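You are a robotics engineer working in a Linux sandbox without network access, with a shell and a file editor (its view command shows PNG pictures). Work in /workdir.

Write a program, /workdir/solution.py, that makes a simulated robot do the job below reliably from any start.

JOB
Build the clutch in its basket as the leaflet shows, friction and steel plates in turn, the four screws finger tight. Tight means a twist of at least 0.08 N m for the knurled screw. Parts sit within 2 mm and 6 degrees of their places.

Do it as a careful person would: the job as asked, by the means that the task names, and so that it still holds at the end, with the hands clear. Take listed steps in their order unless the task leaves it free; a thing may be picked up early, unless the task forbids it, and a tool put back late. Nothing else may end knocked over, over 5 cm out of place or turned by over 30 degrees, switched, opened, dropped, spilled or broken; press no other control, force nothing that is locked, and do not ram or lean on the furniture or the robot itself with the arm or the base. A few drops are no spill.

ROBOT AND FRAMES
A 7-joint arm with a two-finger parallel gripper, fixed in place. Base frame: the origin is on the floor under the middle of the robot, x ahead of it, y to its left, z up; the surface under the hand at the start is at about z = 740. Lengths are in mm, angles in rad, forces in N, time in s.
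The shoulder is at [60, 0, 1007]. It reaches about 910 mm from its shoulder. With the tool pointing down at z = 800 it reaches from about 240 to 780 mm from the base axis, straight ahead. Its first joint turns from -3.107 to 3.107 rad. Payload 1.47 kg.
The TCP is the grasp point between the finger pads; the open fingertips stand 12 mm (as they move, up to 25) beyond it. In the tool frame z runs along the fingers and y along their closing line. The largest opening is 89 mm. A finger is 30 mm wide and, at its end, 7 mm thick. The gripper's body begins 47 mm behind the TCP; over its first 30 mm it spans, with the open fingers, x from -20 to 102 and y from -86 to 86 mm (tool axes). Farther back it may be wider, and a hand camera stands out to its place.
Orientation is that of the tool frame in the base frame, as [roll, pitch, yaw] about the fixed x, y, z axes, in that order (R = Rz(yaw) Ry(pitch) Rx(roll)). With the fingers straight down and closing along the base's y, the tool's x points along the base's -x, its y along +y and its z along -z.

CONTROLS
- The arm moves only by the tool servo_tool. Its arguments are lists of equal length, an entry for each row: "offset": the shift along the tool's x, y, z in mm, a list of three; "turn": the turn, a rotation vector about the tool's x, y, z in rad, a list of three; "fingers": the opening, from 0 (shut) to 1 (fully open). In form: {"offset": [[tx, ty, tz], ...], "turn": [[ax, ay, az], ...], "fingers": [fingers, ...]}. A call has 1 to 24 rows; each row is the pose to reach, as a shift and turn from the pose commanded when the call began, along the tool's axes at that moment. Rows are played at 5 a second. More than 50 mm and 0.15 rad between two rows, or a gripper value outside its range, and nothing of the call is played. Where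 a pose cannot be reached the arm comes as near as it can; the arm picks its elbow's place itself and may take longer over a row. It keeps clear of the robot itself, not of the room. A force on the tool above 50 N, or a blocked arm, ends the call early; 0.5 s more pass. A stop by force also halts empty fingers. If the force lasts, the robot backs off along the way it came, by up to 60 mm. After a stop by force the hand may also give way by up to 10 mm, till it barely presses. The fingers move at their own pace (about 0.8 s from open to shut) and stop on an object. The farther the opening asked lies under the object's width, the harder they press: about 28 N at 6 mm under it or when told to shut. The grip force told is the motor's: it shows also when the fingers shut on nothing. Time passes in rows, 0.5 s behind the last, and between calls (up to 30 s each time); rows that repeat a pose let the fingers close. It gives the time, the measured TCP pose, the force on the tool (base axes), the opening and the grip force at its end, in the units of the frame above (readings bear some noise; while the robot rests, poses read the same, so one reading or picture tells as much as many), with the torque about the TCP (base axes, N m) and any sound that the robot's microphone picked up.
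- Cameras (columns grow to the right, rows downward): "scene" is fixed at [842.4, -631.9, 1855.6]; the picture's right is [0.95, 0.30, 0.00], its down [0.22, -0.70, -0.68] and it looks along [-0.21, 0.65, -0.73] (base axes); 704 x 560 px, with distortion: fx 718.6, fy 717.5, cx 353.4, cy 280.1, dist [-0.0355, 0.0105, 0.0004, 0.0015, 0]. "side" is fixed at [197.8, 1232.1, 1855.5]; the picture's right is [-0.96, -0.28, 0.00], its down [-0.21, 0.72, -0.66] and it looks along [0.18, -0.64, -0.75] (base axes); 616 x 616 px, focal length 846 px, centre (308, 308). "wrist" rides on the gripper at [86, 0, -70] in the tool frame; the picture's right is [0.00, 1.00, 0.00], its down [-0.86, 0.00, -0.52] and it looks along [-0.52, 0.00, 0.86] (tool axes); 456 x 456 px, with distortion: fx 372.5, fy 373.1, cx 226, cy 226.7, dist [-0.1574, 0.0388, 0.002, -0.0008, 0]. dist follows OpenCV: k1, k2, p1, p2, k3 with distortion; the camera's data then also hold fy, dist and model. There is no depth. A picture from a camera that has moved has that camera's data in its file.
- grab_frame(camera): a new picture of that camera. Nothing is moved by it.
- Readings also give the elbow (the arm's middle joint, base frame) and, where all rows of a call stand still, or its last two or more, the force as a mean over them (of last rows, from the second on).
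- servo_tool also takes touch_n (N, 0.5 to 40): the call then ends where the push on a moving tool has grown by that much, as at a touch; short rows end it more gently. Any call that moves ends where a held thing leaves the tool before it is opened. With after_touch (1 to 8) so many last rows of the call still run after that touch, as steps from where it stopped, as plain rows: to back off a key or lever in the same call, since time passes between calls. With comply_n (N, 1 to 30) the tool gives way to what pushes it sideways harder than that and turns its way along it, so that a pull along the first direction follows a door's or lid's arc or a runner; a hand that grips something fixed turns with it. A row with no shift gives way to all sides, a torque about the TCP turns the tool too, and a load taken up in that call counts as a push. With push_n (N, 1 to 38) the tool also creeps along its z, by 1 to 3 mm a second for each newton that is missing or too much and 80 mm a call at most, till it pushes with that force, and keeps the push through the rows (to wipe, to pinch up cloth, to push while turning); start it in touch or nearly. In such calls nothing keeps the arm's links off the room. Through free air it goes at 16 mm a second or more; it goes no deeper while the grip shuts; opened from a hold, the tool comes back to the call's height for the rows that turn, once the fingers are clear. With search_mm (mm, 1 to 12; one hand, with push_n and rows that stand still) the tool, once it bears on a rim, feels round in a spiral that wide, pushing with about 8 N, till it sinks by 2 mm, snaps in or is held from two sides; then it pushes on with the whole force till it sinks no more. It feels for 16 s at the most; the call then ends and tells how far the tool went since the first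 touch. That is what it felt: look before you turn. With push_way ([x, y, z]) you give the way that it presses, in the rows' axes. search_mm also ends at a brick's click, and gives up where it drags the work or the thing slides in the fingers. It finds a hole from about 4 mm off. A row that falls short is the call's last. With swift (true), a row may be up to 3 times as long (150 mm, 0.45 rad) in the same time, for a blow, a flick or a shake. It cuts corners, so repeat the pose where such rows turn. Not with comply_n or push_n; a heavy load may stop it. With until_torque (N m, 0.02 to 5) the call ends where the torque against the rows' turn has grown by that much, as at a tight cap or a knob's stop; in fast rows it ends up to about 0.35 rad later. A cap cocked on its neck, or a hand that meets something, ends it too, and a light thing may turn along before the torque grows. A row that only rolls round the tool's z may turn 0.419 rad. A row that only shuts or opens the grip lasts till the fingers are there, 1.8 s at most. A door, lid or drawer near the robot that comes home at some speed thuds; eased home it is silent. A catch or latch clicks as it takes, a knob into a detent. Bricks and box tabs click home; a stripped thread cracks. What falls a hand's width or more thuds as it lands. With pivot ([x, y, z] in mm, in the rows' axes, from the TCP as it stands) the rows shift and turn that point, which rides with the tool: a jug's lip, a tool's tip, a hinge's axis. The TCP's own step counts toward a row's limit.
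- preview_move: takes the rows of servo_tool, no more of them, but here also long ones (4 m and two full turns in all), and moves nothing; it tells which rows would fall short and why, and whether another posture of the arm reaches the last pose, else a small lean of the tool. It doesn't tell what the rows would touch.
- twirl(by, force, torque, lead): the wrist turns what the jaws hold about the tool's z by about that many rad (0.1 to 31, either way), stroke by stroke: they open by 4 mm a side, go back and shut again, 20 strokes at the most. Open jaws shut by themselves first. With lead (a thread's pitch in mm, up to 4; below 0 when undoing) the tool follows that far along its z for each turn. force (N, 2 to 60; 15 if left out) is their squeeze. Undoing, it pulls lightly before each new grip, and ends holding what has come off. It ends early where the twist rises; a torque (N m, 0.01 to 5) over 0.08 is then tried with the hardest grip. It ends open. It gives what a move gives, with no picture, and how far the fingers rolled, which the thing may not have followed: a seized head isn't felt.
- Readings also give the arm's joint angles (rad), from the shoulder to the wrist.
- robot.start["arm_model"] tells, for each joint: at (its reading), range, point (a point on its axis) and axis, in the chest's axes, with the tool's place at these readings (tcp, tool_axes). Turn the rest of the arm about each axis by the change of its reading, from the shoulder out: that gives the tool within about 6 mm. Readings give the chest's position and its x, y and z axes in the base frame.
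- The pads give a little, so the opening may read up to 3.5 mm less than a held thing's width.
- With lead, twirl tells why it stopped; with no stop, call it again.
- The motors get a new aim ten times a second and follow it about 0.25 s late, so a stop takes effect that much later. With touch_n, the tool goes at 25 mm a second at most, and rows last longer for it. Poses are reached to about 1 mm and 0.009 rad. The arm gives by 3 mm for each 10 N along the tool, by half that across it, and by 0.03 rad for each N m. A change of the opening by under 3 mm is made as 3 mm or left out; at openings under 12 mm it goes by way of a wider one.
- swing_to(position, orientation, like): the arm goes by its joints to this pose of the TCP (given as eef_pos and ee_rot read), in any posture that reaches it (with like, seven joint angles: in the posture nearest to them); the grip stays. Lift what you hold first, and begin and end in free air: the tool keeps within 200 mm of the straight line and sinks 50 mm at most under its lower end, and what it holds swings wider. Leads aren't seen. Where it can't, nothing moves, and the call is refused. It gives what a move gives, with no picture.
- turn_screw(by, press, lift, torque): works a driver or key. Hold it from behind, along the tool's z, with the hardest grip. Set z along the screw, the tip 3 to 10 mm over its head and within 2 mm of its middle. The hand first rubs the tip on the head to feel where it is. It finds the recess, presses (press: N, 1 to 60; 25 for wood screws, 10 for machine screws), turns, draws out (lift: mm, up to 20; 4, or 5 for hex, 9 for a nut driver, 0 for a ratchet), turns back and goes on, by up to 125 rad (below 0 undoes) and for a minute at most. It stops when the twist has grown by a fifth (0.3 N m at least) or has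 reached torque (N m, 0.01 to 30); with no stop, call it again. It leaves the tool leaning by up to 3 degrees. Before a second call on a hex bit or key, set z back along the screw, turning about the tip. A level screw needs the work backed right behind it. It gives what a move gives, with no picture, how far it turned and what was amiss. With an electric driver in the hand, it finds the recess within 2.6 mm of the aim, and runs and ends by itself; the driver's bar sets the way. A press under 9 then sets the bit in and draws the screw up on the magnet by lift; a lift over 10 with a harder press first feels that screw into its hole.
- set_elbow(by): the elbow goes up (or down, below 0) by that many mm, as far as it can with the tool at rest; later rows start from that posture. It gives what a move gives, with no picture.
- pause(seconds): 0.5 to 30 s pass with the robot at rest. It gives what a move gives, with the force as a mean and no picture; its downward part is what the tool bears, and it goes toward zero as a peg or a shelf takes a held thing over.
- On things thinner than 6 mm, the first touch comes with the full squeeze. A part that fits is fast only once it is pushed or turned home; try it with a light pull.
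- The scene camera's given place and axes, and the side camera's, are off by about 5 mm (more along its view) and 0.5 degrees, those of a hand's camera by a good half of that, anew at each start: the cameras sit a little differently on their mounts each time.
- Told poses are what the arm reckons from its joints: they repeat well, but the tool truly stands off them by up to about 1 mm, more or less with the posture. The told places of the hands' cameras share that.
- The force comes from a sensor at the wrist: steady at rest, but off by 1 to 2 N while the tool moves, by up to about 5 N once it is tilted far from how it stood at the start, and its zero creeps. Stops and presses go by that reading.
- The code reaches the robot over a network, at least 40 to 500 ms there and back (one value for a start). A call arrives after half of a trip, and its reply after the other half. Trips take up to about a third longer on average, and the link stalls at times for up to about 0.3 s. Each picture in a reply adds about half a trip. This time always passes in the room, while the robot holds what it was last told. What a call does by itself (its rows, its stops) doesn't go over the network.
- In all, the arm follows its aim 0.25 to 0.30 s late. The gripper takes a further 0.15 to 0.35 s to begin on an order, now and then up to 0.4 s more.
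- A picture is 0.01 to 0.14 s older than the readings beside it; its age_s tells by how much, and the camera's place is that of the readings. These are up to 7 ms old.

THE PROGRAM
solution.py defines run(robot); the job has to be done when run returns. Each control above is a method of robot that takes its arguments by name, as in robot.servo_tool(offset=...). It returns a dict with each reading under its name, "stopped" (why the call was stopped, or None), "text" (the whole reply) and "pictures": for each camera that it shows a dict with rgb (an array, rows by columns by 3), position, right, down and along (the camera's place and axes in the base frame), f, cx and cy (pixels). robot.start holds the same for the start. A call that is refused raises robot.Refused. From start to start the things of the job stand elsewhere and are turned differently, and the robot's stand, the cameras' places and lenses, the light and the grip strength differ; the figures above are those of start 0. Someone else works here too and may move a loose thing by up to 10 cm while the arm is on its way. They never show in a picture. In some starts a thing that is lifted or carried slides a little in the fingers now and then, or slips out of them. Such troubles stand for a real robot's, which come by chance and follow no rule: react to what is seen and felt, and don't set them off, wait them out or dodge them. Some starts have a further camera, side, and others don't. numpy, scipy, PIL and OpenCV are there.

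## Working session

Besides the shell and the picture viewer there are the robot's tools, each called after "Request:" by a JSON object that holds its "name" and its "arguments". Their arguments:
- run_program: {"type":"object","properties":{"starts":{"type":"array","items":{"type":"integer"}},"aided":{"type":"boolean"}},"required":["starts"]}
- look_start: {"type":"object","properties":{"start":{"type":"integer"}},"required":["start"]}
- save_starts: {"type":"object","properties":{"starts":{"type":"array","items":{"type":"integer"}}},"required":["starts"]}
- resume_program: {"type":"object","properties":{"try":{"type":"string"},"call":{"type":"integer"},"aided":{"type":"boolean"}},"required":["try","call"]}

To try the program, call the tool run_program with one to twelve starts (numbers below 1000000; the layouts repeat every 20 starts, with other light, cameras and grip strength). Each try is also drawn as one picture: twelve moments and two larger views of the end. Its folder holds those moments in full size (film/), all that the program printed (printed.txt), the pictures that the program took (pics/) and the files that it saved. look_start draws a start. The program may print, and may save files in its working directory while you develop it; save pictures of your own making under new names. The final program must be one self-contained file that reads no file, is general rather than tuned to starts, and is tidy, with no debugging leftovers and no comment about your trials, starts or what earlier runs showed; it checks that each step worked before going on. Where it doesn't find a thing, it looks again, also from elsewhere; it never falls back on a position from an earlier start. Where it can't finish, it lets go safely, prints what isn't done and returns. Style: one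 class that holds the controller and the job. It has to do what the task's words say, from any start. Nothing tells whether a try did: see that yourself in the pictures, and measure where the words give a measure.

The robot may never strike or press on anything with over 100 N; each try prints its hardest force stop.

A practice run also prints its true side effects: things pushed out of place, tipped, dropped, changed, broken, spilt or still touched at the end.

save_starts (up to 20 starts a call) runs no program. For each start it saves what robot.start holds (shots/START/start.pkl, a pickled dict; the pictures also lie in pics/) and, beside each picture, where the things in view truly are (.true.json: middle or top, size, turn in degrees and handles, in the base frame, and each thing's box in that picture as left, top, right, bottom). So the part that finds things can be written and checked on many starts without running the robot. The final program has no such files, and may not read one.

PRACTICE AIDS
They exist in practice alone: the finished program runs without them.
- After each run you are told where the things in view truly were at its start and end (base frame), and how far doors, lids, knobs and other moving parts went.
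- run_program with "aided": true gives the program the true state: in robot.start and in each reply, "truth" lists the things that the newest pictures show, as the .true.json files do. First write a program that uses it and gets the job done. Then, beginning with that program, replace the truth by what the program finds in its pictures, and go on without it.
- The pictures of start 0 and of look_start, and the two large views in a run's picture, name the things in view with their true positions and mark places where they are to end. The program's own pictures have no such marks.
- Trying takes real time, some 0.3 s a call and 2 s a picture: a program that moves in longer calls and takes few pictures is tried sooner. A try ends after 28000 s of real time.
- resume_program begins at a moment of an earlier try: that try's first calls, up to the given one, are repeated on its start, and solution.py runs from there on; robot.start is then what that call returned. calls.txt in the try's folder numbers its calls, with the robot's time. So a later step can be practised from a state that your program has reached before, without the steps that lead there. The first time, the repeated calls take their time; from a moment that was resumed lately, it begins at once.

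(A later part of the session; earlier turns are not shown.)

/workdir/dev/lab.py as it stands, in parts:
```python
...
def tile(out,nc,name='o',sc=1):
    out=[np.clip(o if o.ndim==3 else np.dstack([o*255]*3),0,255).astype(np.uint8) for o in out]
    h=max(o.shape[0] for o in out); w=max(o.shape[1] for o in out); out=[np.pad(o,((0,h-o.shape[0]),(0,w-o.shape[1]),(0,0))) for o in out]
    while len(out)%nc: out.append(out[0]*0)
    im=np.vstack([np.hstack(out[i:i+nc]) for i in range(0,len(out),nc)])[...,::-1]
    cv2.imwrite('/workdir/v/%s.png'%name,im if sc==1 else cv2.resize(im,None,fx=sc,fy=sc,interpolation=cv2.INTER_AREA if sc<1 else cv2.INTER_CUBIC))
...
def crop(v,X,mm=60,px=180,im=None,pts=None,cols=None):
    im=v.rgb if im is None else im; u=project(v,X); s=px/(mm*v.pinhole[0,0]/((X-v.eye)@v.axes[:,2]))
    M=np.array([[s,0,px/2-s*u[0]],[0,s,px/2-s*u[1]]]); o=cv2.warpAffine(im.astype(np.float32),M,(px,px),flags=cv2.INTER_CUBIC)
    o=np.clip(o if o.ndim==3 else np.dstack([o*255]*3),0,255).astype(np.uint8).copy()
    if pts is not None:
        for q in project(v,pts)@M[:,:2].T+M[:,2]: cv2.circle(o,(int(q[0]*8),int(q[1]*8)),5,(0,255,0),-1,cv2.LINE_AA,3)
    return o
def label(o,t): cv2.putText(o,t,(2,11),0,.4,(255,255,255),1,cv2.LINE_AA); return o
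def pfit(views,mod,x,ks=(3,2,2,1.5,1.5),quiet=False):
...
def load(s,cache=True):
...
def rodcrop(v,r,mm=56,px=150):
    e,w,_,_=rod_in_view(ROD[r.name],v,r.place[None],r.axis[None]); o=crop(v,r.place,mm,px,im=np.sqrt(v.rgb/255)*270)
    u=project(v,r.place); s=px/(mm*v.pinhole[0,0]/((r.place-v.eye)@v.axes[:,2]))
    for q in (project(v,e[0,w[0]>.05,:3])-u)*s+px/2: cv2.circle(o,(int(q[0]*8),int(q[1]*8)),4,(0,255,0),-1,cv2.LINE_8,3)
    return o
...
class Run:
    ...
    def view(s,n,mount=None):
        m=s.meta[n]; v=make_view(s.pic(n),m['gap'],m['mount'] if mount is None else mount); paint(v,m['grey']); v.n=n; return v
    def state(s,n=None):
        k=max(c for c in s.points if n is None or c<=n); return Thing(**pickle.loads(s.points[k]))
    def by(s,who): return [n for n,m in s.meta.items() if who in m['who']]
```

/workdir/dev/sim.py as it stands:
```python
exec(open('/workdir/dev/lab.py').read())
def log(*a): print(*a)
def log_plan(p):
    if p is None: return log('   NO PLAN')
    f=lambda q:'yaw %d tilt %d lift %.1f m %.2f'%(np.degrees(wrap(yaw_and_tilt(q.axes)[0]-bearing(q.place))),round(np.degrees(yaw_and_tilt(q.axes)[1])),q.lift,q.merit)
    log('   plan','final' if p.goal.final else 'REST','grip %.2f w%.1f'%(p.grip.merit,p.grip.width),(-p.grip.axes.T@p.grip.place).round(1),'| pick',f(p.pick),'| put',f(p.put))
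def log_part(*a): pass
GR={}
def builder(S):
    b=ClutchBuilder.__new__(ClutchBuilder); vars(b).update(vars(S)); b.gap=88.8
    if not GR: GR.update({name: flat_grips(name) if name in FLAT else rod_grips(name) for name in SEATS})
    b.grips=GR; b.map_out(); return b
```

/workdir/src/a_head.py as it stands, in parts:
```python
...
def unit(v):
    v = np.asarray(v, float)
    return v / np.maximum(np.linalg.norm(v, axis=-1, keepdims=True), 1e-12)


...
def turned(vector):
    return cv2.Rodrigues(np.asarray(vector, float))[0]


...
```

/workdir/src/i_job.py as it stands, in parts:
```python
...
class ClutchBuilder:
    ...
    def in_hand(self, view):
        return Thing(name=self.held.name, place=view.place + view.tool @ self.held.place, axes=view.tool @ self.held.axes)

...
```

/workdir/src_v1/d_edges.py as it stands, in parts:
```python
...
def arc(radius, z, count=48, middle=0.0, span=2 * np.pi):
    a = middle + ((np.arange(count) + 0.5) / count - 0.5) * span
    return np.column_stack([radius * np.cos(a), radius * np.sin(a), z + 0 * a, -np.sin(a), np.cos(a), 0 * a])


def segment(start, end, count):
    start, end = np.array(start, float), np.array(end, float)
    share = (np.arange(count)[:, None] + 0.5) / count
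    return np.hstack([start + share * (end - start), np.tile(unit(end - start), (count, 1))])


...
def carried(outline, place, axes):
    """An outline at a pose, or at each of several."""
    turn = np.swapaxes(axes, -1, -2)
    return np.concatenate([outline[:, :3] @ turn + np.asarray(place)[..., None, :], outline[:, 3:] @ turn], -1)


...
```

```bash
cd /workdir && awk '$1>=1074 && $1<=1181' runs/028_start44/log.txt | cut -c1-230; awk '$1>=1150 && $1<=1252' runs/028_start26/log.txt | cut -c1-200
```

```text
1074    reg [ 0.08 -0.31 -0.19] 0.13 0.65
1074    reg [-0.35 -0.01 -0.35] 0.06 0.68
1074    inspect [ 0.09 -0.01  0.22] 0.85 1.0
1074 == fasten 17 clock 1757 real 1796
1079    reg [ 0.33 -0.15  0.1 ] -0.0 0.69
1085    at screw -0.1
1104 ! servo_tool stopped in row 8: the held thing left the tool; the commanded pose is now the measured one
1104    ran down 6 10.8 [-0.16, -0.02, 0.04] [0.5, 1.1, 1.8] stopped in row 8: the held thing left the tool; the commanded pose is now the measured one
1110    reg [-0.2   0.01  0.29] -0.02 0.62
1117    at screw 0.3
1118    twirl None , 154.0, 1190.0] chest position: [-0.0, -0.2, 1006.9] chest axes: [[1.0, 0.0, 0.0], [0.0, 1.0, 0.0], [0.0, 0.0, 1.0]] fingers rolled: 0.803 strokes: 1
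1120 == fasten 17 clock 1873 real 2139
1124    reg [ 0.4  -0.12  0.01] 0.02 0.66
1130    at screw 0.1
1131 ! servo_tool stopped in row 9: the torque grew by the amount asked; the commanded pose is now the measured one
1131    ran down 0 3.6 [-0.16, -0.02, 0.04] [-1.8, 0.1, 5.7] stopped in row 9: the torque grew by the amount asked; the commanded pose is now the measured one
1137    reg [-0.24 -0.27  0.12] -0.07 0.6
1141    at screw -0.0
1142    twirl None , 148.9, 1190.0] chest position: [-0.0, -0.2, 1006.9] chest axes: [[1.0, 0.0, 0.0], [0.0, 1.0, 0.0], [0.0, 0.0, 1.0]] fingers rolled: 0.803 strokes: 1
1144 == fasten 17 clock 1918 real 2229
1148    reg [-0.02 -0.2   0.18] -0.02 0.66
1152    at screw -0.7
1153 ! servo_tool stopped in row 4: the torque grew by the amount asked; the commanded pose is now the measured one
1153    ran down 0 15.6 [-0.11, -0.02, -0.07] [0.3, 1.9, 0.5] stopped in row 4: the torque grew by the amount asked; the commanded pose is now the measured one
1159    reg [-0.42 -0.16 -0.18] 0.03 0.62
1167    at screw -0.4
1168    twirl the twist at the wrist rose to the torque asked for xes: [[1.0, 0.0, 0.0], [0.0, 1.0, 0.0], [0.0, 0.0, 1.0]] fingers rolled: 0.436 strokes: 2 stopped: the twist at the wrist rose to the torque asked for
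1181    reg [-0.36  0.24 -0.34] 0.19 0.61
1181    reg [-0.4  -0.44 -0.02] 0.17 0.66
1181    inspect [ 0.11 -0.   -0.35] 0.91 1.0
1181 == screw 17 clock 1990 real 2346
1150    reg [ 0.87 -0.36 -0.2 ] 0.02 0.58
1150    reg [ 0.39 -0.93 -0.54] -0.09 0.58
1150    inspect [ 1.02 -0.28 -0.06] 0.86 1.0
1150 == fasten 18 clock 1765 real 2113
1154    reg [ 0.37 -0.06  0.05] 0.16 0.56
1160    at screw -0.3
1170 ! servo_tool stopped in row 16: the torque grew by the amount asked; the commanded pose is now the measured one
1170    ran down 3 16.1 [-0.09, -0.03, -0.07] [-1.2, 0.8, -0.1] stopped in row 16: the torque grew by the amount asked; the commanded pose is now the measured one
1177    reg [-0.29 -0.5  -0.71] 0.03 0.52
1184    at screw -0.7
1185    twirl None .9, 146.0, 1232.1] chest position: [0.1, 0.1, 1007.2] chest axes: [[1.0, 0.0, 0.0], [0.0, 1.0, 0.0], [0.0, 0.0, 1.0]] fingers rolled: 0.803 strokes: 1
1187 == fasten 18 clock 1845 real 2321
1191    reg [0.29 0.01 0.41] 0.1 0.59
1197    at screw -0.2
1201 ! servo_tool stopped in row 7: the torque grew by the amount asked; the commanded pose is now the measured one
1201    ran down 1 15.6 [-0.04, -0.01, -0.09] [0.2, -0.2, -0.2] stopped in row 7: the torque grew by the amount asked; the commanded pose is now the measured one
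1207    reg [-0.22 -0.72 -0.71] 0.05 0.54
1215    at screw -0.4
1216    twirl None .9, 147.0, 1231.9] chest position: [0.1, 0.1, 1007.2] chest axes: [[1.0, 0.0, 0.0], [0.0, 1.0, 0.0], [0.0, 0.0, 1.0]] fingers rolled: 0.803 strokes: 1
1218 == fasten 18 clock 1902 real 2438
1222    reg [0.24 0.07 0.44] 0.18 0.58
1227    at screw -0.2
1231 ! servo_tool stopped in row 9: the torque grew by the amount asked; the commanded pose is now the measured one
1231    ran down 1 15.6 [-0.06, -0.06, -0.13] [-0.5, 1.6, -0.1] stopped in row 9: the torque grew by the amount asked; the commanded pose is now the measured one
1237    reg [-0.39 -0.59 -0.82] 0.02 0.53
1241    at screw -0.3
1242    twirl the twist at the wrist rose to the torque asked for xes: [[1.0, 0.0, 0.0], [0.0, 1.0, 0.0], [0.0, 0.0, 1.0]] fingers rolled: 0.157 strokes: 2 stopped: the twist at the wrist rose to the 
1252    reg [-0.55 -1.05 -1.39] 0.1 0.6
1252    reg [-0.3  -0.43  0.06] 0.48 0.57
1252    inspect [-0.93  0.57 -0.38] 0.95 1.0
1252 == screw 18 clock 1969 real 2581
```

```bash
cd /workdir && awk '$1>=1085 && $1<=1122' runs/028_start44/calls.txt | tr '\n' ';'; grep -B1 twirl runs/028_start26/calls.txt | tr '\n' ';'; ls runs/ | tr '\n' ' '
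```

```text
1085 1796.3 s servo_tool;1086 1802.2 s servo_tool;1087 1806.6 s servo_tool;1088 1807.7 s servo_tool;1089 1813.5 s servo_tool;1090 1817.9 s servo_tool;1091 1819.0 s servo_tool;1092 1825.0 s servo_tool;1093 1829.3 s servo_tool;1094 1830.5 s servo_tool;1095 1836.3 s servo_tool;1096 1840.7 s servo_tool;1097 1841.9 s servo_tool;1098 1846.3 s servo_tool;1099 1848.2 s servo_tool;1100 1849.5 s servo_tool;1101 1851.7 s swing_to;1102 1852.8 s servo_tool;1103 1854.1 s pause;1104 1854.4 s grab_frame;1105 1855.8 s servo_tool;1106 1857.0 s servo_tool;1107 1858.2 s servo_tool;1108 1859.9 s servo_tool;1109 1861.1 s servo_tool;1110 1862.2 s servo_tool;1111 1864.2 s servo_tool;1112 1870.6 s twirl;1113 1871.8 s servo_tool;1114 1873.2 s servo_tool;1115 1878.3 s swing_to;1116 1879.5 s servo_tool;1117 1880.7 s pause;1118 1881.0 s grab_frame;1119 1882.4 s servo_tool;1120 1884.2 s servo_tool;1121 1885.3 s servo_tool;1122 1886.5 s servo_tool;1014 1561.2 s servo_tool;1015 1574.0 s twirl;--;1175 1836.8 s servo_tool;1176 1843.0 s twirl;--;1206 1893.2 s servo_tool;1207 1899.7 s twirl;--;1232 1943.2 s servo_tool;1233 1956.0 s twirl;--;1355 2159.3 s servo_tool;1356 2165.9 s twirl;--;1402 2280.7 s servo_tool;1403 2293.1 s twirl;--;1502 2489.9 s servo_tool;1503 2502.9 s twirl;002_start0 003_start0 004_start0 006_start0 007_start0 008_start0 009_start0 010_start0 011_start0 012_start0 012_start1 013_start0 014_start0 015_start0 016_start0 017_start0 018_start0 019_start0 020_start20 020_start21 020_start22 020_start23 021_start20 021_start21 022_start20 023_start20 024_start20 024_start21 024_start22 024_start23 024_start24 024_start25 025_start20 026_start20 027_start20 028_start26 028_start27 028_start28 028_start40 028_start43 028_start44 029_start44 030_start44 031_start23 031_start43 
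```

```bash
cd /workdir && awk '/== screw/{f=1} f' runs/028_start40/log.txt | grep -v "reg \|REFUSED\|fasten\|at screw\|ran down\|twirl\|torque grew\|lumps\|flat" | cut -c1-150 | sed 's/  */ /g; s/; the commanded.*//; s/stopped in row.*changed by.*/TOUCH/' | sed -n 1,130p
```

```text
1084 == screw 16 clock 1638 real 2046
1098 fit screw [707.5 442.4 750.3] [ 0. 0. -1.] 0.74 
1098 plan REST grip -0.12 w4.9 [-15.8 0. 26.3] | pick yaw 56 tilt 50 lift 0.0 m 0.92 | put yaw -28 tilt -20 lift 0.0 m 0.93
1102 last look [0.32 0.33 0. ] 0.82
1110 picked 0.2 4.7 4.9 [0.0, 0.3, 0.5] 26.0 
1117 hold [0.18 0.04 0.19] [ 0. -0. -0.] 0.32 4.7
1121 put 1.0 [-0.17 0.33 1.02] [0.2, -0.5, 1.8] 
1124 == screw 16 clock 1705 real 2110
1133 fit screw [482.4 251.8 747.9] [-0.99 0.14 -0. ] 0.64 
1133 plan final grip -0.09 w16.2 [-14.5 0. 20.5] | pick yaw 140 tilt 0 lift 0.0 m 0.90 | put yaw 58 tilt 90 lift 0.0 m 0.81
1137 last look [-0.23 0.38 0. ] 0.66
1142 picked 0.2 16.4 16.2 [-0.4, -0.1, 0.8] 21.0 
1149 hold [0.38 0.08 0.43] [ 0. -0. 0.] 0.5 16.4
1155 put 3.4 [-0.4 -0.39 3.35] [0.4, 0.4, 1.3] TOUCH
1156 searched 1.1 [-0.7 2.21 1.05] None
1169 inspect [-0.36 0.71 0.24] 0.91 1.0
1221 inspect [-0.3 0.13 -0.15] 0.94 1.0
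1221 == screw 17 clock 1914 real 2681
1233 fit screw [511.1 378.6 758.3] [-0.95 -0.3 -0.08] 0.66 
1233 NO PLAN
1233 == screw 17 clock 1931 real 2698
1242 fit screw [367.1 208.8 750.2] [ 0. 0. -1.] 0.55 
1242 plan REST grip -0.12 w4.9 [-16.7 0. 24.8] | pick yaw -66 tilt 70 lift 0.0 m 0.86 | put yaw -28 tilt -10 lift 0.0 m 0.95
1248 last look [-0.21 0.13 0. ] 0.78
1257 picked 0.0 4.7 4.9 [-0.4, 0.0, 1.8] 26.6 
1265 hold [-0.7 -0.14 -0.77] [ 0. 0. -0.] 0.28 4.7
1269 put 0.1 [0.2 0.21 0.14] [-0.3, -0.3, 1.6] 
1272 == screw 17 clock 2001 real 2766
1281 fit screw [481.5 254.6 747.9] [-1. -0.01 -0. ] 0.59 
1281 plan final grip -0.09 w16.2 [-14.5 0. 22. ] | pick yaw 148 tilt 0 lift 0.0 m 0.90 | put yaw -52 tilt 90 lift 0.0 m 0.82
1285 last look [-0.31 -0.2 0. ] 0.55
1292 picked 0.0 16.1 16.2 [-0.4, -0.4, 0.7] 20.4 
1303 hold [-0.06 0.25 -0.07] [-0. 0. -0.] 0.61 16.1
1312 put 2.0 [-0.1 0.13 2. ] [-0.9, 0.0, 5.5] 
1323 inspect [-0.59 0.08 0.41] 0.82 1.0
1376 inspect [-0.59 0.16 -0.22] 0.93 1.0
1376 == screw 18 clock 2200 real 3207
1385 fit screw [543.3 80.5 750.4] [ 0. 0. -1.] 0.71 
1385 plan REST grip -0.12 w4.9 [-16.7 0. 24.8] | pick yaw 36 tilt 70 lift 0.0 m 0.88 | put yaw -28 tilt -10 lift 0.0 m 0.95
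1389 last look [-0.24 -0.48 0. ] 0.75
1396 picked 0.4 4.7 4.9 [0.8, 0.6, 1.4] 26.3 
1402 NO ROUTE [480. 60.5 858. ] [502.26 254.15 785.22]
1404 hold [-0.16 0.42 -0.18] [ 0. -0. -0.] 0.31 4.7
1414 == screw 18 clock 2263 real 3276
1425 fit screw [542.8 79.2 749.9] [ 0. 0. -1.] 0.66 
1425 plan REST grip -0.12 w4.9 [-16.7 0. 24.8] | pick yaw 36 tilt 70 lift 0.0 m 0.88 | put yaw -57 tilt -10 lift 0.0 m 0.93
1429 last look [ 0.23 -0.12 0. ] 0.75
1438 picked -0.1 4.7 4.9 [0.5, 0.4, 1.1] 26.4 
1444 NO ROUTE [479.3 60.4 848.4] [499.67 243.73 785.22]
1446 hold [-0.26 -0.24 -0.28] [ 0. -0. 0.] 0.3 4.7
1456 == screw 18 clock 2330 real 3344
1467 fit screw [543.7 79.1 750.2] [ 0. 0. -1.] 0.65 
1467 plan REST grip -0.12 w4.9 [-16.7 0. 24.8] | pick yaw 36 tilt 70 lift 0.0 m 0.88 | put yaw 57 tilt -10 lift 0.0 m 0.93
1471 last look [ 0.37 -0.39 0. ] 0.75
1478 picked 0.1 4.7 4.9 [0.7, 0.6, 1.2] 26.5 
1484 hold [-0.02 -0.25 -0.03] [0. 0. 0.] 0.23 4.7
1487 put 0.6 [0.34 0.57 0.58] [-0.4, 0.1, 2.1] 
1490 == screw 18 clock 2390 real 3407
1499 fit screw [479.4 254. 747.9] [ 0.03 -1. -0. ] 0.57 
1499 plan final grip -0.09 w16.2 [-14.5 0. 20.5] | pick yaw -117 tilt 0 lift 0.0 m 0.92 | put yaw 28 tilt 90 lift 0.0 m 0.84
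1503 last look [-0.34 -0.21 0. ] 0.59
1508 picked 0.4 16.4 16.2 [-0.6, -0.3, 0.3] 21.1 
1515 hold [-0. 0.48 1.42] [-0. 0. 0.] 0.66 16.1
1525 put 6.1 [-0.38 -0.11 6.05] [0.9, 0.1, 1.5] TOUCH
1526 ! servo_tool stopped in row 2: it sank and bears again, or is held from two sides
1526 searched -0.2 [ 1.62 2.79 -0.25] stopped in row 2: it sank and bears again, or is held from two sides
1536 NOT SEATED [ 0.18 0.09 -0.23] 0.18 1.0
1536 == screw 18 clock 2463 real 3552
1545 fit screw [588.4 334.4 835.5] [0.24 0.38 0.89] 0.65 
1551 NOT SEATED [-0.39 0.79 -0.51] 0.07 1.0
1551 == screw 18 clock 2487 real 3572
1560 fit screw [589.5 334.3 835.2] [0.14 0.35 0.92] 0.62 
1566 NOT SEATED [ 0.45 0.4 -1.02] 0.07 1.0
1566 == screw 18 clock 2510 real 3592
1577 fit screw [510.9 378.8 758.4] [-0.95 -0.29 -0.08] 0.62 
1577 NO PLAN
1577 == screw 18 clock 2527 real 3609
1586 fit screw [588.9 334.2 835.5] [0.22 0.4 0.89] 0.67 
1592 NOT SEATED [ 0.24 0.15 -1.46] 0.21 1.0
1592 == screw 18 clock 2553 real 3628
1601 fit screw [588.6 334.2 835.7] [0.23 0.38 0.9 ] 0.66 
1607 NOT SEATED [-0.12 0.37 -0.08] 0.02 1.0
1607 == screw 18 clock 2576 real 3648
1617 fit screw [511. 378.8 758.2] [-0.95 -0.29 -0.08] 0.65 
1617 NO PLAN
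1617 == screw 18 clock 2590 real 3664
1626 fit screw [589.2 335. 835.2] [0.19 0.31 0.93] 0.65 
1632 NOT SEATED [ 0.01 0.45 -1.01] 0.04 1.0
1632 == screw 18 clock 2615 real 3685
1641 fit screw [511.1 378.8 758.4] [-0.95 -0.3 -0. ] 0.65 
1641 NO PLAN
```

```bash
cd /workdir && for d in runs/02[4-8]_*; do awk -v d=${d#runs/} '/plan final/{p=$0} /==/{n=$3} / hold /{h=$0} / put -?[0-9]/{q=$0} /searched/{sub(/.*\| put/,"",p); print d,n,p,"|",substr(h,9,48),"|",substr(q,9,30),"|",substr($0,1,75)}' $d/log.txt; done 2>/dev/null | sed 's/  */ /g' | cut -c1-230
```

```text
024_start21 pin yaw -27 tilt -20 lift 0.3 m 0.92 | hold [-1.14 -0.23 1.03] [-0. -3. -0.] 0.72 9.6 | put 11.6 [-1.06 0.09 11.62] [ | 535 searched -1.8 [-2.66 -1.21 -1.78] stopped in row 2: it sank and bea
024_start21 spring yaw 32 tilt -30 lift 12.4 m 0.42 | hold [0.07 0.51 0.89] [-0. 1.5 -0. ] 0.7 16.7 | put 3.9 [ 0.52 -0.61 3.91] [0 | 653 searched -1.0 [ 0.42 1.29 -0.99] None
024_start21 spring yaw 60 tilt 0 lift 1.5 m 0.81 | hold [-1. -0.14 -0.18] [ 0. -6. -0.] 0.88 16.7 | put 26.6 [ 1. 0.62 26.6 ] [ | 696 searched 0.6 [-1. -2.08 0.6 ] stopped in row 2: it sank and bear
024_start25 spring yaw -67 tilt -30 lift 12.5 m 0.40 | hold [-0.93 0.58 1.57] [ 0. -1.8 0. ] 0.67 1 | put 16.3 [-0.14 -0.03 16.27] [ | 775 searched -2.2 [-1.94 2.57 -2.23] stopped in row 2: it sank and bea
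028_start26 screw yaw 44 tilt 90 lift 0.0 m 0.82 | hold [0.52 0.53 0.57] [ 0. -0. -0.] 0.78 16.3 | put 6.2 [ 0.51 -0.22 6.16] [- | 1458 searched 0.9 [-0.29 -1.52 0.86] stopped in row 2: it sank and bear
028_start28 spring yaw -32 tilt 0 lift 1.5 m 0.83 | hold [0.39 0.07 0.38] [-0. 0. 0.] 0.85 16.8 | put 13.6 [ 0.67 0.17 13.59] [ | 682 searched -1.9 [ 2.17 0.07 -1.91] None
028_start28 spring yaw -75 tilt -20 lift 11.7 m 0.44 | hold [ 1. -0.35 2.76] [-0. 0. -0.] 0.53 16.8 | put 15.5 [ 0.73 0.11 15.54] [ | 780 searched -4.4 [-2.97 4.51 -4.36] stopped in row 2: it sank and bea
028_start28 screw yaw -120 tilt -30 lift 0.0 m 0.84 | hold [ 0.15 -0.05 0.15] [ 0. -0. -0.] 0.48 16.0 | put 5.8 [ 1. -0.81 5.84] [- | 1448 searched 0.6 [-1.4 -4.21 0.64] stopped in row 2: it sank and bear
028_start40 spring yaw 88 tilt 70 lift 12.0 m 0.39 | hold [-6.6 -0.26 2.41] [-0. -0. 0.] 0.81 16.7 | put 10.1 [-0.03 -0.45 10.1 ] [ | 786 searched 10.1 [-1.23 2.25 10.1 ] None
028_start40 spring yaw 88 tilt 70 lift 12.0 m 0.39 | hold [ 0.02 -0.11 0.02] [-0. -0. 0.] 0.8 16.7 | put 10.5 [-0.03 -0.26 10.47] [ | 797 searched 10.3 [-0.83 1.84 10.27] None
028_start40 spring yaw 88 tilt 70 lift 12.0 m 0.39 | hold [-0. -0.02 -0. ] [ 0. -0. 0.] 0.81 16.7 | put 9.9 [0.46 0.02 9.95] [-0.8 | 808 searched 9.6 [1.46 3.42 9.65] None
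028_start40 screw yaw 58 tilt 90 lift 0.0 m 0.81 | hold [0.38 0.08 0.43] [ 0. -0. 0.] 0.5 16.4 | put 3.4 [-0.4 -0.39 3.35] [0 | 1156 searched 1.1 [-0.7 2.21 1.05] None
028_start40 screw yaw 28 tilt 90 lift 0.0 m 0.84 | hold [-0. 0.48 1.42] [-0. 0. 0.] 0.66 16.1 | put 6.1 [-0.38 -0.11 6.05] [0 | 1526 searched -0.2 [ 1.62 2.79 -0.25] stopped in row 2: it sank and bea
028_start43 screw yaw -83 tilt 90 lift 0.0 m 0.70 | hold [-0. -0.26 1.88] [ 0. -0. -0.] 0.76 15.2 | put 5.0 [-0.08 0.77 4.97] [- | 1394 searched 0.5 [-3.18 3.77 0.47] stopped in row 2: the held thing l
028_start43 screw yaw 27 tilt 80 lift 0.0 m 0.86 | hold [0.62 0.01 0.66] [-0. -0. -0.] 0.62 16.0 | put 3.3 [0.24 1.01 3.31] [2.6, | 1653 searched -1.1 [ 0.64 2.31 -1.09] None
028_start44 screw yaw -57 tilt 90 lift 0.0 m 0.82 | hold [0.16 0.23 0.17] [ 0. -0. 0.] 0.57 15.9 | put 6.1 [ 0.32 -0.4 6.12] [- | 1299 searched -1.0 [-0.88 0.4 -0.98] stopped in row 2: it sank and bea
```

```bash
cd /workdir && cat > /tmp/a.py <<'E'
exec(open('/workdir/dev/sim.py').read())
out=[]
for run,n in (('40',1149),('40',1303),('40',1515),('28',943),('43',1383),('40',1117)):
    R=Run('028_start'+run); b=builder(R.state(n-1)); b.held=R.meta[n]['held']; v=R.view(n); r=b.in_hand(v); r.axis=r.axes[:,2]
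    out+=[label(crop(v,r.place,50,240,im=np.sqrt(v.rgb/255)*270),run+' %d'%n),rodcrop(v,r,50,240)]
tile(out,4)
E
python3 /tmp/a.py
```

```text
(no output)
```

View /workdir/v/o.png

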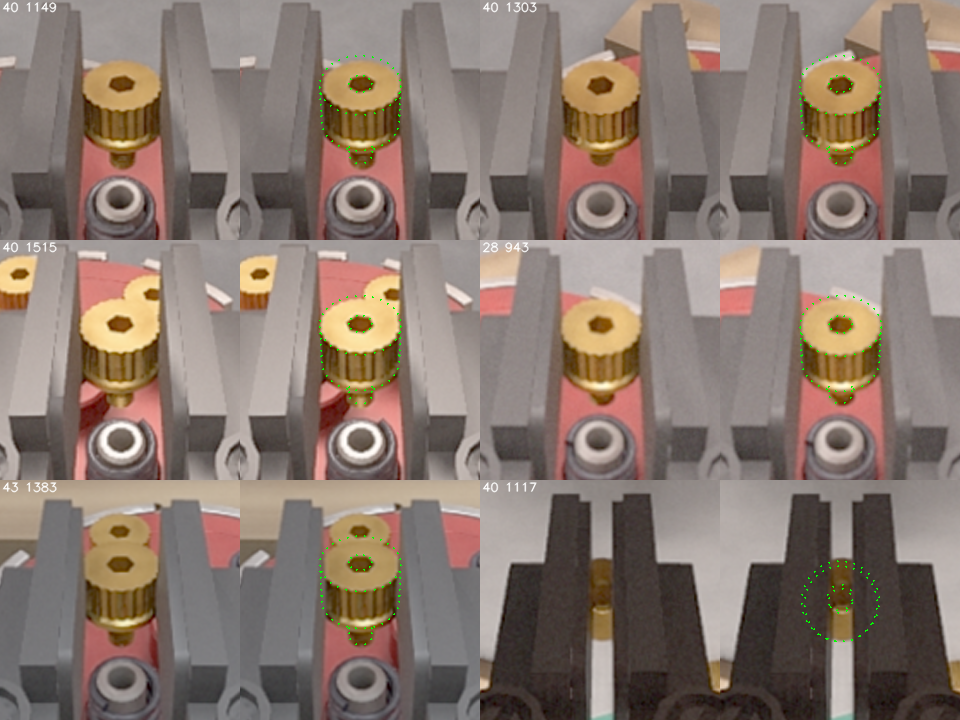

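```bash
cd /workdir && cat > /tmp/a.py <<'E'
import glob,pickle,collections
from types import SimpleNamespace
S=collections.Counter()
for f in sorted(glob.glob('/workdir/runs/02[4-8]*/dev.pkl')):
    for n,m in pickle.load(open(f,'rb'))['views'].items():
        for t in m['truth']:
            if 'screw' in t['name'] or 'pin' in t['name'] and t['tilt']>5: S[(f.split('/')[-2],t['name'],tuple(round(c,1) for c in t['centre']),t['tilt'],tuple(t.get('size',())))]+=1
for k,v in S.items(): print(k,v)
E
python3 /tmp/a.py | head -40; grep -h "fit screw" runs/028*/log.txt | sed 's/.*\] \[//; s/\]//' | awk '{if($3>-0.5&&$3<0.5)printf "%s ",$3}'
```

```text
('026_start20', 'knurled screw', (366.0, 210.0, 751.0), 180, (17.0, 17.0, 21.0)) 32
('026_start20', 'knurled screw', (542.0, 81.0, 751.0), 180, (17.0, 17.0, 21.0)) 32
('026_start20', 'knurled screw', (510.0, 380.0, 758.0), 93, (17.0, 17.0, 21.0)) 7
('027_start20', 'knurled screw', (366.0, 210.0, 751.0), 180, (17.0, 17.0, 21.0)) 8
('027_start20', 'knurled screw', (542.0, 81.0, 751.0), 180, (17.0, 17.0, 21.0)) 8
-0. -0. 0. 0.42 -0. -0.16 0.36 -0.22 -0. -0. -0. -0.09 -0.2 0.3 0.13 -0. 0.15 -0.37 -0. -0. -0. -0. -0. -0. -0. -0. -0. -0. -0. -0. -0. -0. -0.08 -0. -0. -0.08 -0.08 -0. -0.09 -0.09 0. -0.09 -0.07 -0.07 0. -0. -0. -0. 0.42 -0.27 -0.19 -0. -0. -0. -0. -0. -0. -0.09 -0. -0.08 -0. 0. -0. -0. -0. -0. 
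```

```bash
cd /workdir && cat > /tmp/a.py <<'E'
exec(open('/workdir/dev/sim.py').read())
out=[]
R=Run('028_start40')
for n in [n for n in R.by('measure') if 1124<n<=1133 or 1272<n<=1281]:
    v=R.view(n); P=np.array([482.4,251.8,747.9]) if n<1200 else np.array([481.5,254.6,747.9])
    out.append(label(crop(v,P,32,320,im=np.sqrt(v.rgb/255)*270),'%d'%n))
tile(out,3)
E
python3 /tmp/a.py
```

```text
(no output)
```

View /workdir/v/o.png

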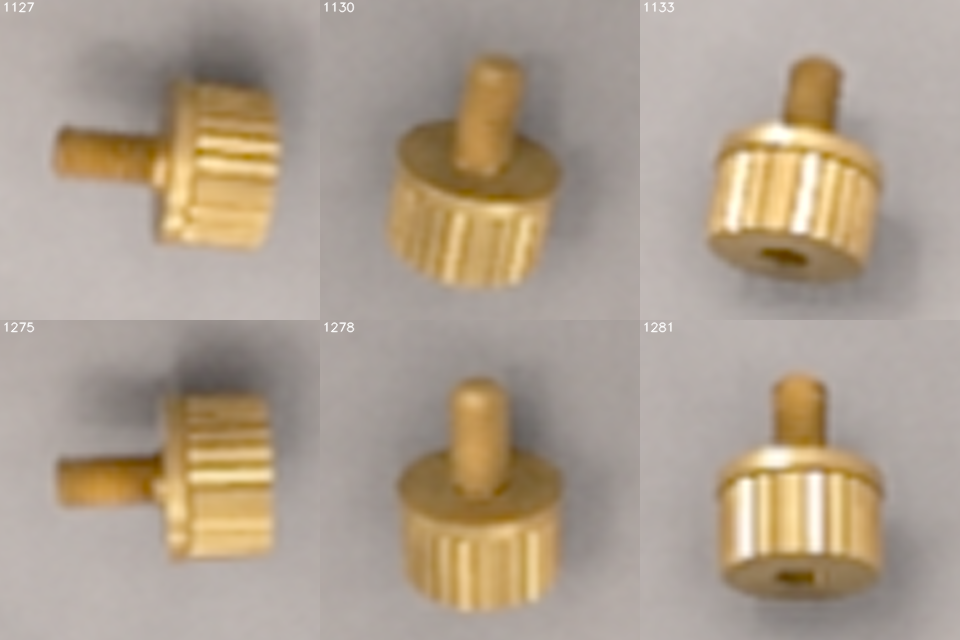

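```bash
cd /workdir && cat > /tmp/a.py <<'E'
exec(open('/workdir/dev/sim.py').read())
out=[]
for run,n in (('40',1149),('40',1303),('40',1515),('28',943),('43',1383),('43',836),('26',1445),('44',1290)):
    R=Run('028_start'+run); n=max(k for k in R.by('put') if k<=n+3 and R.meta[k]['held']); b=builder(R.state(n-1)); b.held=R.meta[n]['held']; v=R.view(n); r=b.in_hand(v)
    ax=r.axes[:,2]; hinge=v.tool[:,1]; sight=unit(v.eye-r.place); across=np.cross(hinge,sight)
    def mod(p):
        a=turned(hinge*p.sw/57.3)@ax; side=unit(np.cross(a,sight)); F=np.column_stack([np.cross(side,a),side,a])
        O=np.vstack([arc(p.r,10.5,40),arc(8.45,0.5,20,0,2.4),arc(2.45,-10.3,8,0,2.4)]+[segment((0,y,-10),(0,y,-7),3) for y in(-2.45,2.45)])
        return carried(O,r.place+p.c*across+p.y*hinge,F)
    print(run,n,end=' '); p=pfit([v],mod,dict(c=0,y=0,sw=0,r=7.9),ks=(3,3,2,1.5))
    o=mod(p); print('    lean in world',(turned(hinge*p.sw/57.3)@ax).round(2),'tip shift',(p.c*across+p.y*hinge-10.5*(turned(hinge*p.sw/57.3)@ax-ax))@v.tool)
    out+=[label(crop(v,r.place,40,240,im=np.sqrt(v.rgb/255)*270,pts=o[:,:3]),run+' %d'%n)]
tile(out,4)
E
python3 /tmp/a.py
```

```text
40 1149 {'c': 0.75, 'y': 0.3, 'sw': -5.07, 'r': 7.6} med 0.33
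    lean in world [0.   0.08 1.  ] tip shift [-0.46  0.3  -1.49]
40 1303 {'c': 0.52, 'y': 0.16, 'sw': -0.87, 'r': 7.59} med 0.22
    lean in world [ 0.02 -0.    1.  ] tip shift [-0.35  0.16 -0.55]
40 1515 {'c': 0.63, 'y': -0.04, 'sw': -3.71, 'r': 7.91} med 0.15
    lean in world [0.03 0.05 1.  ] tip shift [-0.4  -0.04 -1.15]
28 943 {'c': 0.47, 'y': 0.12, 'sw': -1.52, 'r': 7.73} med 0.17
    lean in world [-0.01  0.03  1.  ] tip shift [-0.3   0.12 -0.63]
43 1383 {'c': 0.48, 'y': 0.06, 'sw': -0.65, 'r': 7.58} med 0.2
    lean in world [ 0.01 -0.01  1.  ] tip shift [-0.34  0.06 -0.46]
43 836 {'c': 0.22, 'y': -0.25, 'sw': -1.03, 'r': 7.7} med 0.18
    lean in world [0.02 0.01 1.  ] tip shift [-0.35 -0.25 -0.15]
26 1325 {'c': -0.44, 'y': -0.09, 'sw': 2.7, 'r': 7.63} med 0.37
    lean in world [-0.05 -0.02  1.  ] tip shift [ 0.4  -0.09  0.81]
44 1290 {'c': 0.28, 'y': -0.63, 'sw': -7.91, 'r': 9.62} med 0.26
    lean in world [ 0.13 -0.03  0.99] tip shift [-0.1  -0.63 -1.65]
```

View /workdir/v/o.png

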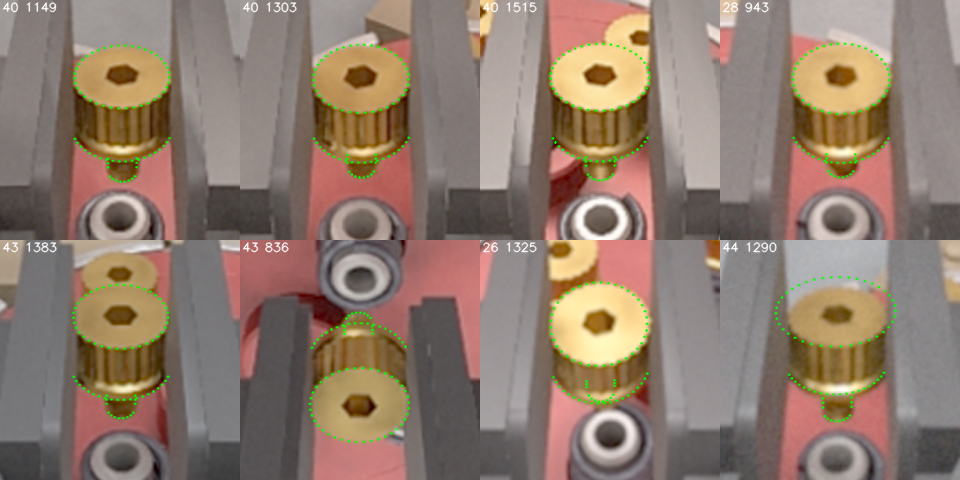

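```bash
cd /workdir && awk '$1>=745 && $1<=935' runs/028_start40/log.txt | grep -v "reg \|REFUSED\|lumps\|flat" | cut -c1-170 | sed 's/  */ /g; s/; the commanded.*//; s/stopped in row.*changed by.*/TOUCH/'; cat > /tmp/a.py <<'E'
exec(open('/workdir/dev/sim.py').read())
out=[]; R=Run('028_start40')
for n in [k for k in R.meta if 745<k<812]:
    b=builder(R.state(n-1)); b.held=R.meta[n]['held']; v=R.view(n); print(n,R.meta[n]['who'][:2],[(t['centre'],t['tilt']) for t in R.meta[n]['truth'] if 'spring' in t['name'] and np.linalg.norm(np.array(t['centre'])-v.place)<70])
    if b.held:
        r=b.in_hand(v); r.axis=r.axes[:,2]; out+=[label(rodcrop(v,r,80,320),'%d'%n)]; print('   est',r.place,r.axis)
    elif 'pick' in R.meta[n]['who'][:1] or 'measure' in R.meta[n]['who'][:3]: out+=[label(cv2.resize(v.rgb[90:410,90:410],(320,320)).clip(0,255).astype(np.uint8),str(n))]
tile(out[-6:],3)
E
python3 /tmp/a.py
```

```text
 745 inspect [-0.64 -0.31 0.37] 0.81 0.96
 745 seat pressure plate [587.1 359.3 812.4] [0. 0. 1.] 0.81 | true-est [-0.1 0.7 -0.4] tilt 0
 745 == spring 12 clock 1091 real 1149
 756 fit spring [523.5 295.1 744.3] [ 0.7 0.67 -0.23] 0.65 | true-est [-0.5 1.9 4.7] tilt 90
 756 plan final grip -0.06 w16.6 [-6. 0. 25.] | pick yaw -168 tilt -6 lift 0.0 m 0.87 | put yaw 88 tilt 70 lift 12.0 m 0.39
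 760 last look [1.62 1.52 0. ] 0.79
 767 picked -0.9 16.7 16.6 [-0.5, -0.2, 0.7] 22.1 
 775 hold [-6.6 -0.26 2.41] [-0. -0. 0.] 0.81 16.7
 775 held spring [614.9 359.2 856.3] [-0. -0. -1.] 0.81 | true-est [ 2.1 -2.2 9.7] tilt 14
 785 put 10.1 [-0.03 -0.45 10.1 ] [-0.9, 0.0, 0.7] TOUCH
 786 searched 10.1 [-1.23 2.25 10.1 ] None
 789 hold [ 0.02 -0.11 0.02] [-0. -0. 0.] 0.8 16.7
 789 held spring [612.1 363.2 850.6] [ 0. -0.01 -1. ] 0.8 | true-est [ 1.9 -3.2 9.4] tilt 14
 796 put 10.5 [-0.03 -0.26 10.47] [-1.1, 0.2, 1.4] TOUCH
 797 searched 10.3 [-0.83 1.84 10.27] None
 800 hold [-0. -0.02 -0. ] [ 0. -0. 0.] 0.81 16.7
 800 held spring [611.8 364.9 844.5] [-0.01 -0. -1. ] 0.81 | true-est [ 2.2 -2.9 9.5] tilt 14
 807 put 9.9 [0.46 0.02 9.95] [-0.8, 0.0, 1.9] TOUCH
 808 searched 9.6 [1.46 3.42 9.65] None
 820 NOT SEATED [-0.14 0.27 0.15] 0.28 1.0
 820 seat spring [614.6 359.8 814.2] [-0. 0. 1.] 0.28 | true-est [ 12.4 -23.8 11.8] tilt 90
 820 == spring 12 clock 1243 real 1621
 829 fit spring [620.3 349.8 828.2] [-0.24 0.95 0.19] 0.37 | true-est [ 6.7 -13.8 -2.2] tilt 90
 829 look about [616.79 364.03 835.63]
 852 fit pin [639.5 321.3 775. ] [ 0.47 0.85 -0.25] 0.17 
 863 fit spring [708.3 597.6 776.7] [ 0.83 0.01 -0.56] 0.23 
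 872 fit spring [445.3 316.9 761.5] [0.72 0.56 0.41] 0.17 | true-est [-6.3 0.1 -6.5] tilt 0
 885 fit pin [770.8 596.8 746.7] [-0.43 -0.82 -0.38] -0.04 
 895 look inside [627.52 339.77 825.01] 0.8916732668876648
 905 fit spring [626.8 335.9 826.3] [-0.6 0.8 -0. ] 0.78 | true-est [ 0.2 0.1 -0.3] tilt 90
 905 look inside [560.52 363.77 809.01] 0.3901011049747467
 905 look inside [587.52 382.77 817.01] 0.3638583719730377
 914 fit spring [440. 316. 753.7] [0. 0. 1.] 0.8 | true-est [-1. 1. 1.3] tilt 0
 914 plan final grip -0.09 w16.6 [-9. 0. 28.] | pick yaw 5 tilt 0 lift 0.0 m 1.00 | put yaw 71 tilt 0 lift 11.5 m 0.50
 918 last look [-0.16 -0.57 0. ] 0.81
 924 picked 0.1 16.7 16.6 [-0.8, -0.3, 0.4] 21.3 
 931 hold [0.01 0.49 3.61] [-0. 0. 0.] 0.74 16.7
 931 held spring [615.2 359.5 859.4] [ 0. -0. -1.] 0.74 | true-est [-1.2 1.5 0.6] tilt 1
748 ['study', 'measure'] []
753 ['study', 'measure'] []
756 ['study', 'measure'] []
760 ['pick', 'carry'] []
775 ['put', 'carry'] [([617.0, 357.0, 866.0], 14)]
   est [614.82 359.17 856.33] [-0. -0. -1.]
789 ['put', 'carry'] [([614.0, 360.0, 860.0], 14)]
   est [612.08 363.23 850.57] [ 0.   -0.01 -1.  ]
800 ['put', 'carry'] [([614.0, 362.0, 854.0], 14)]
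   est [611.85 364.86 844.54] [-0.01 -0.   -1.  ]
```

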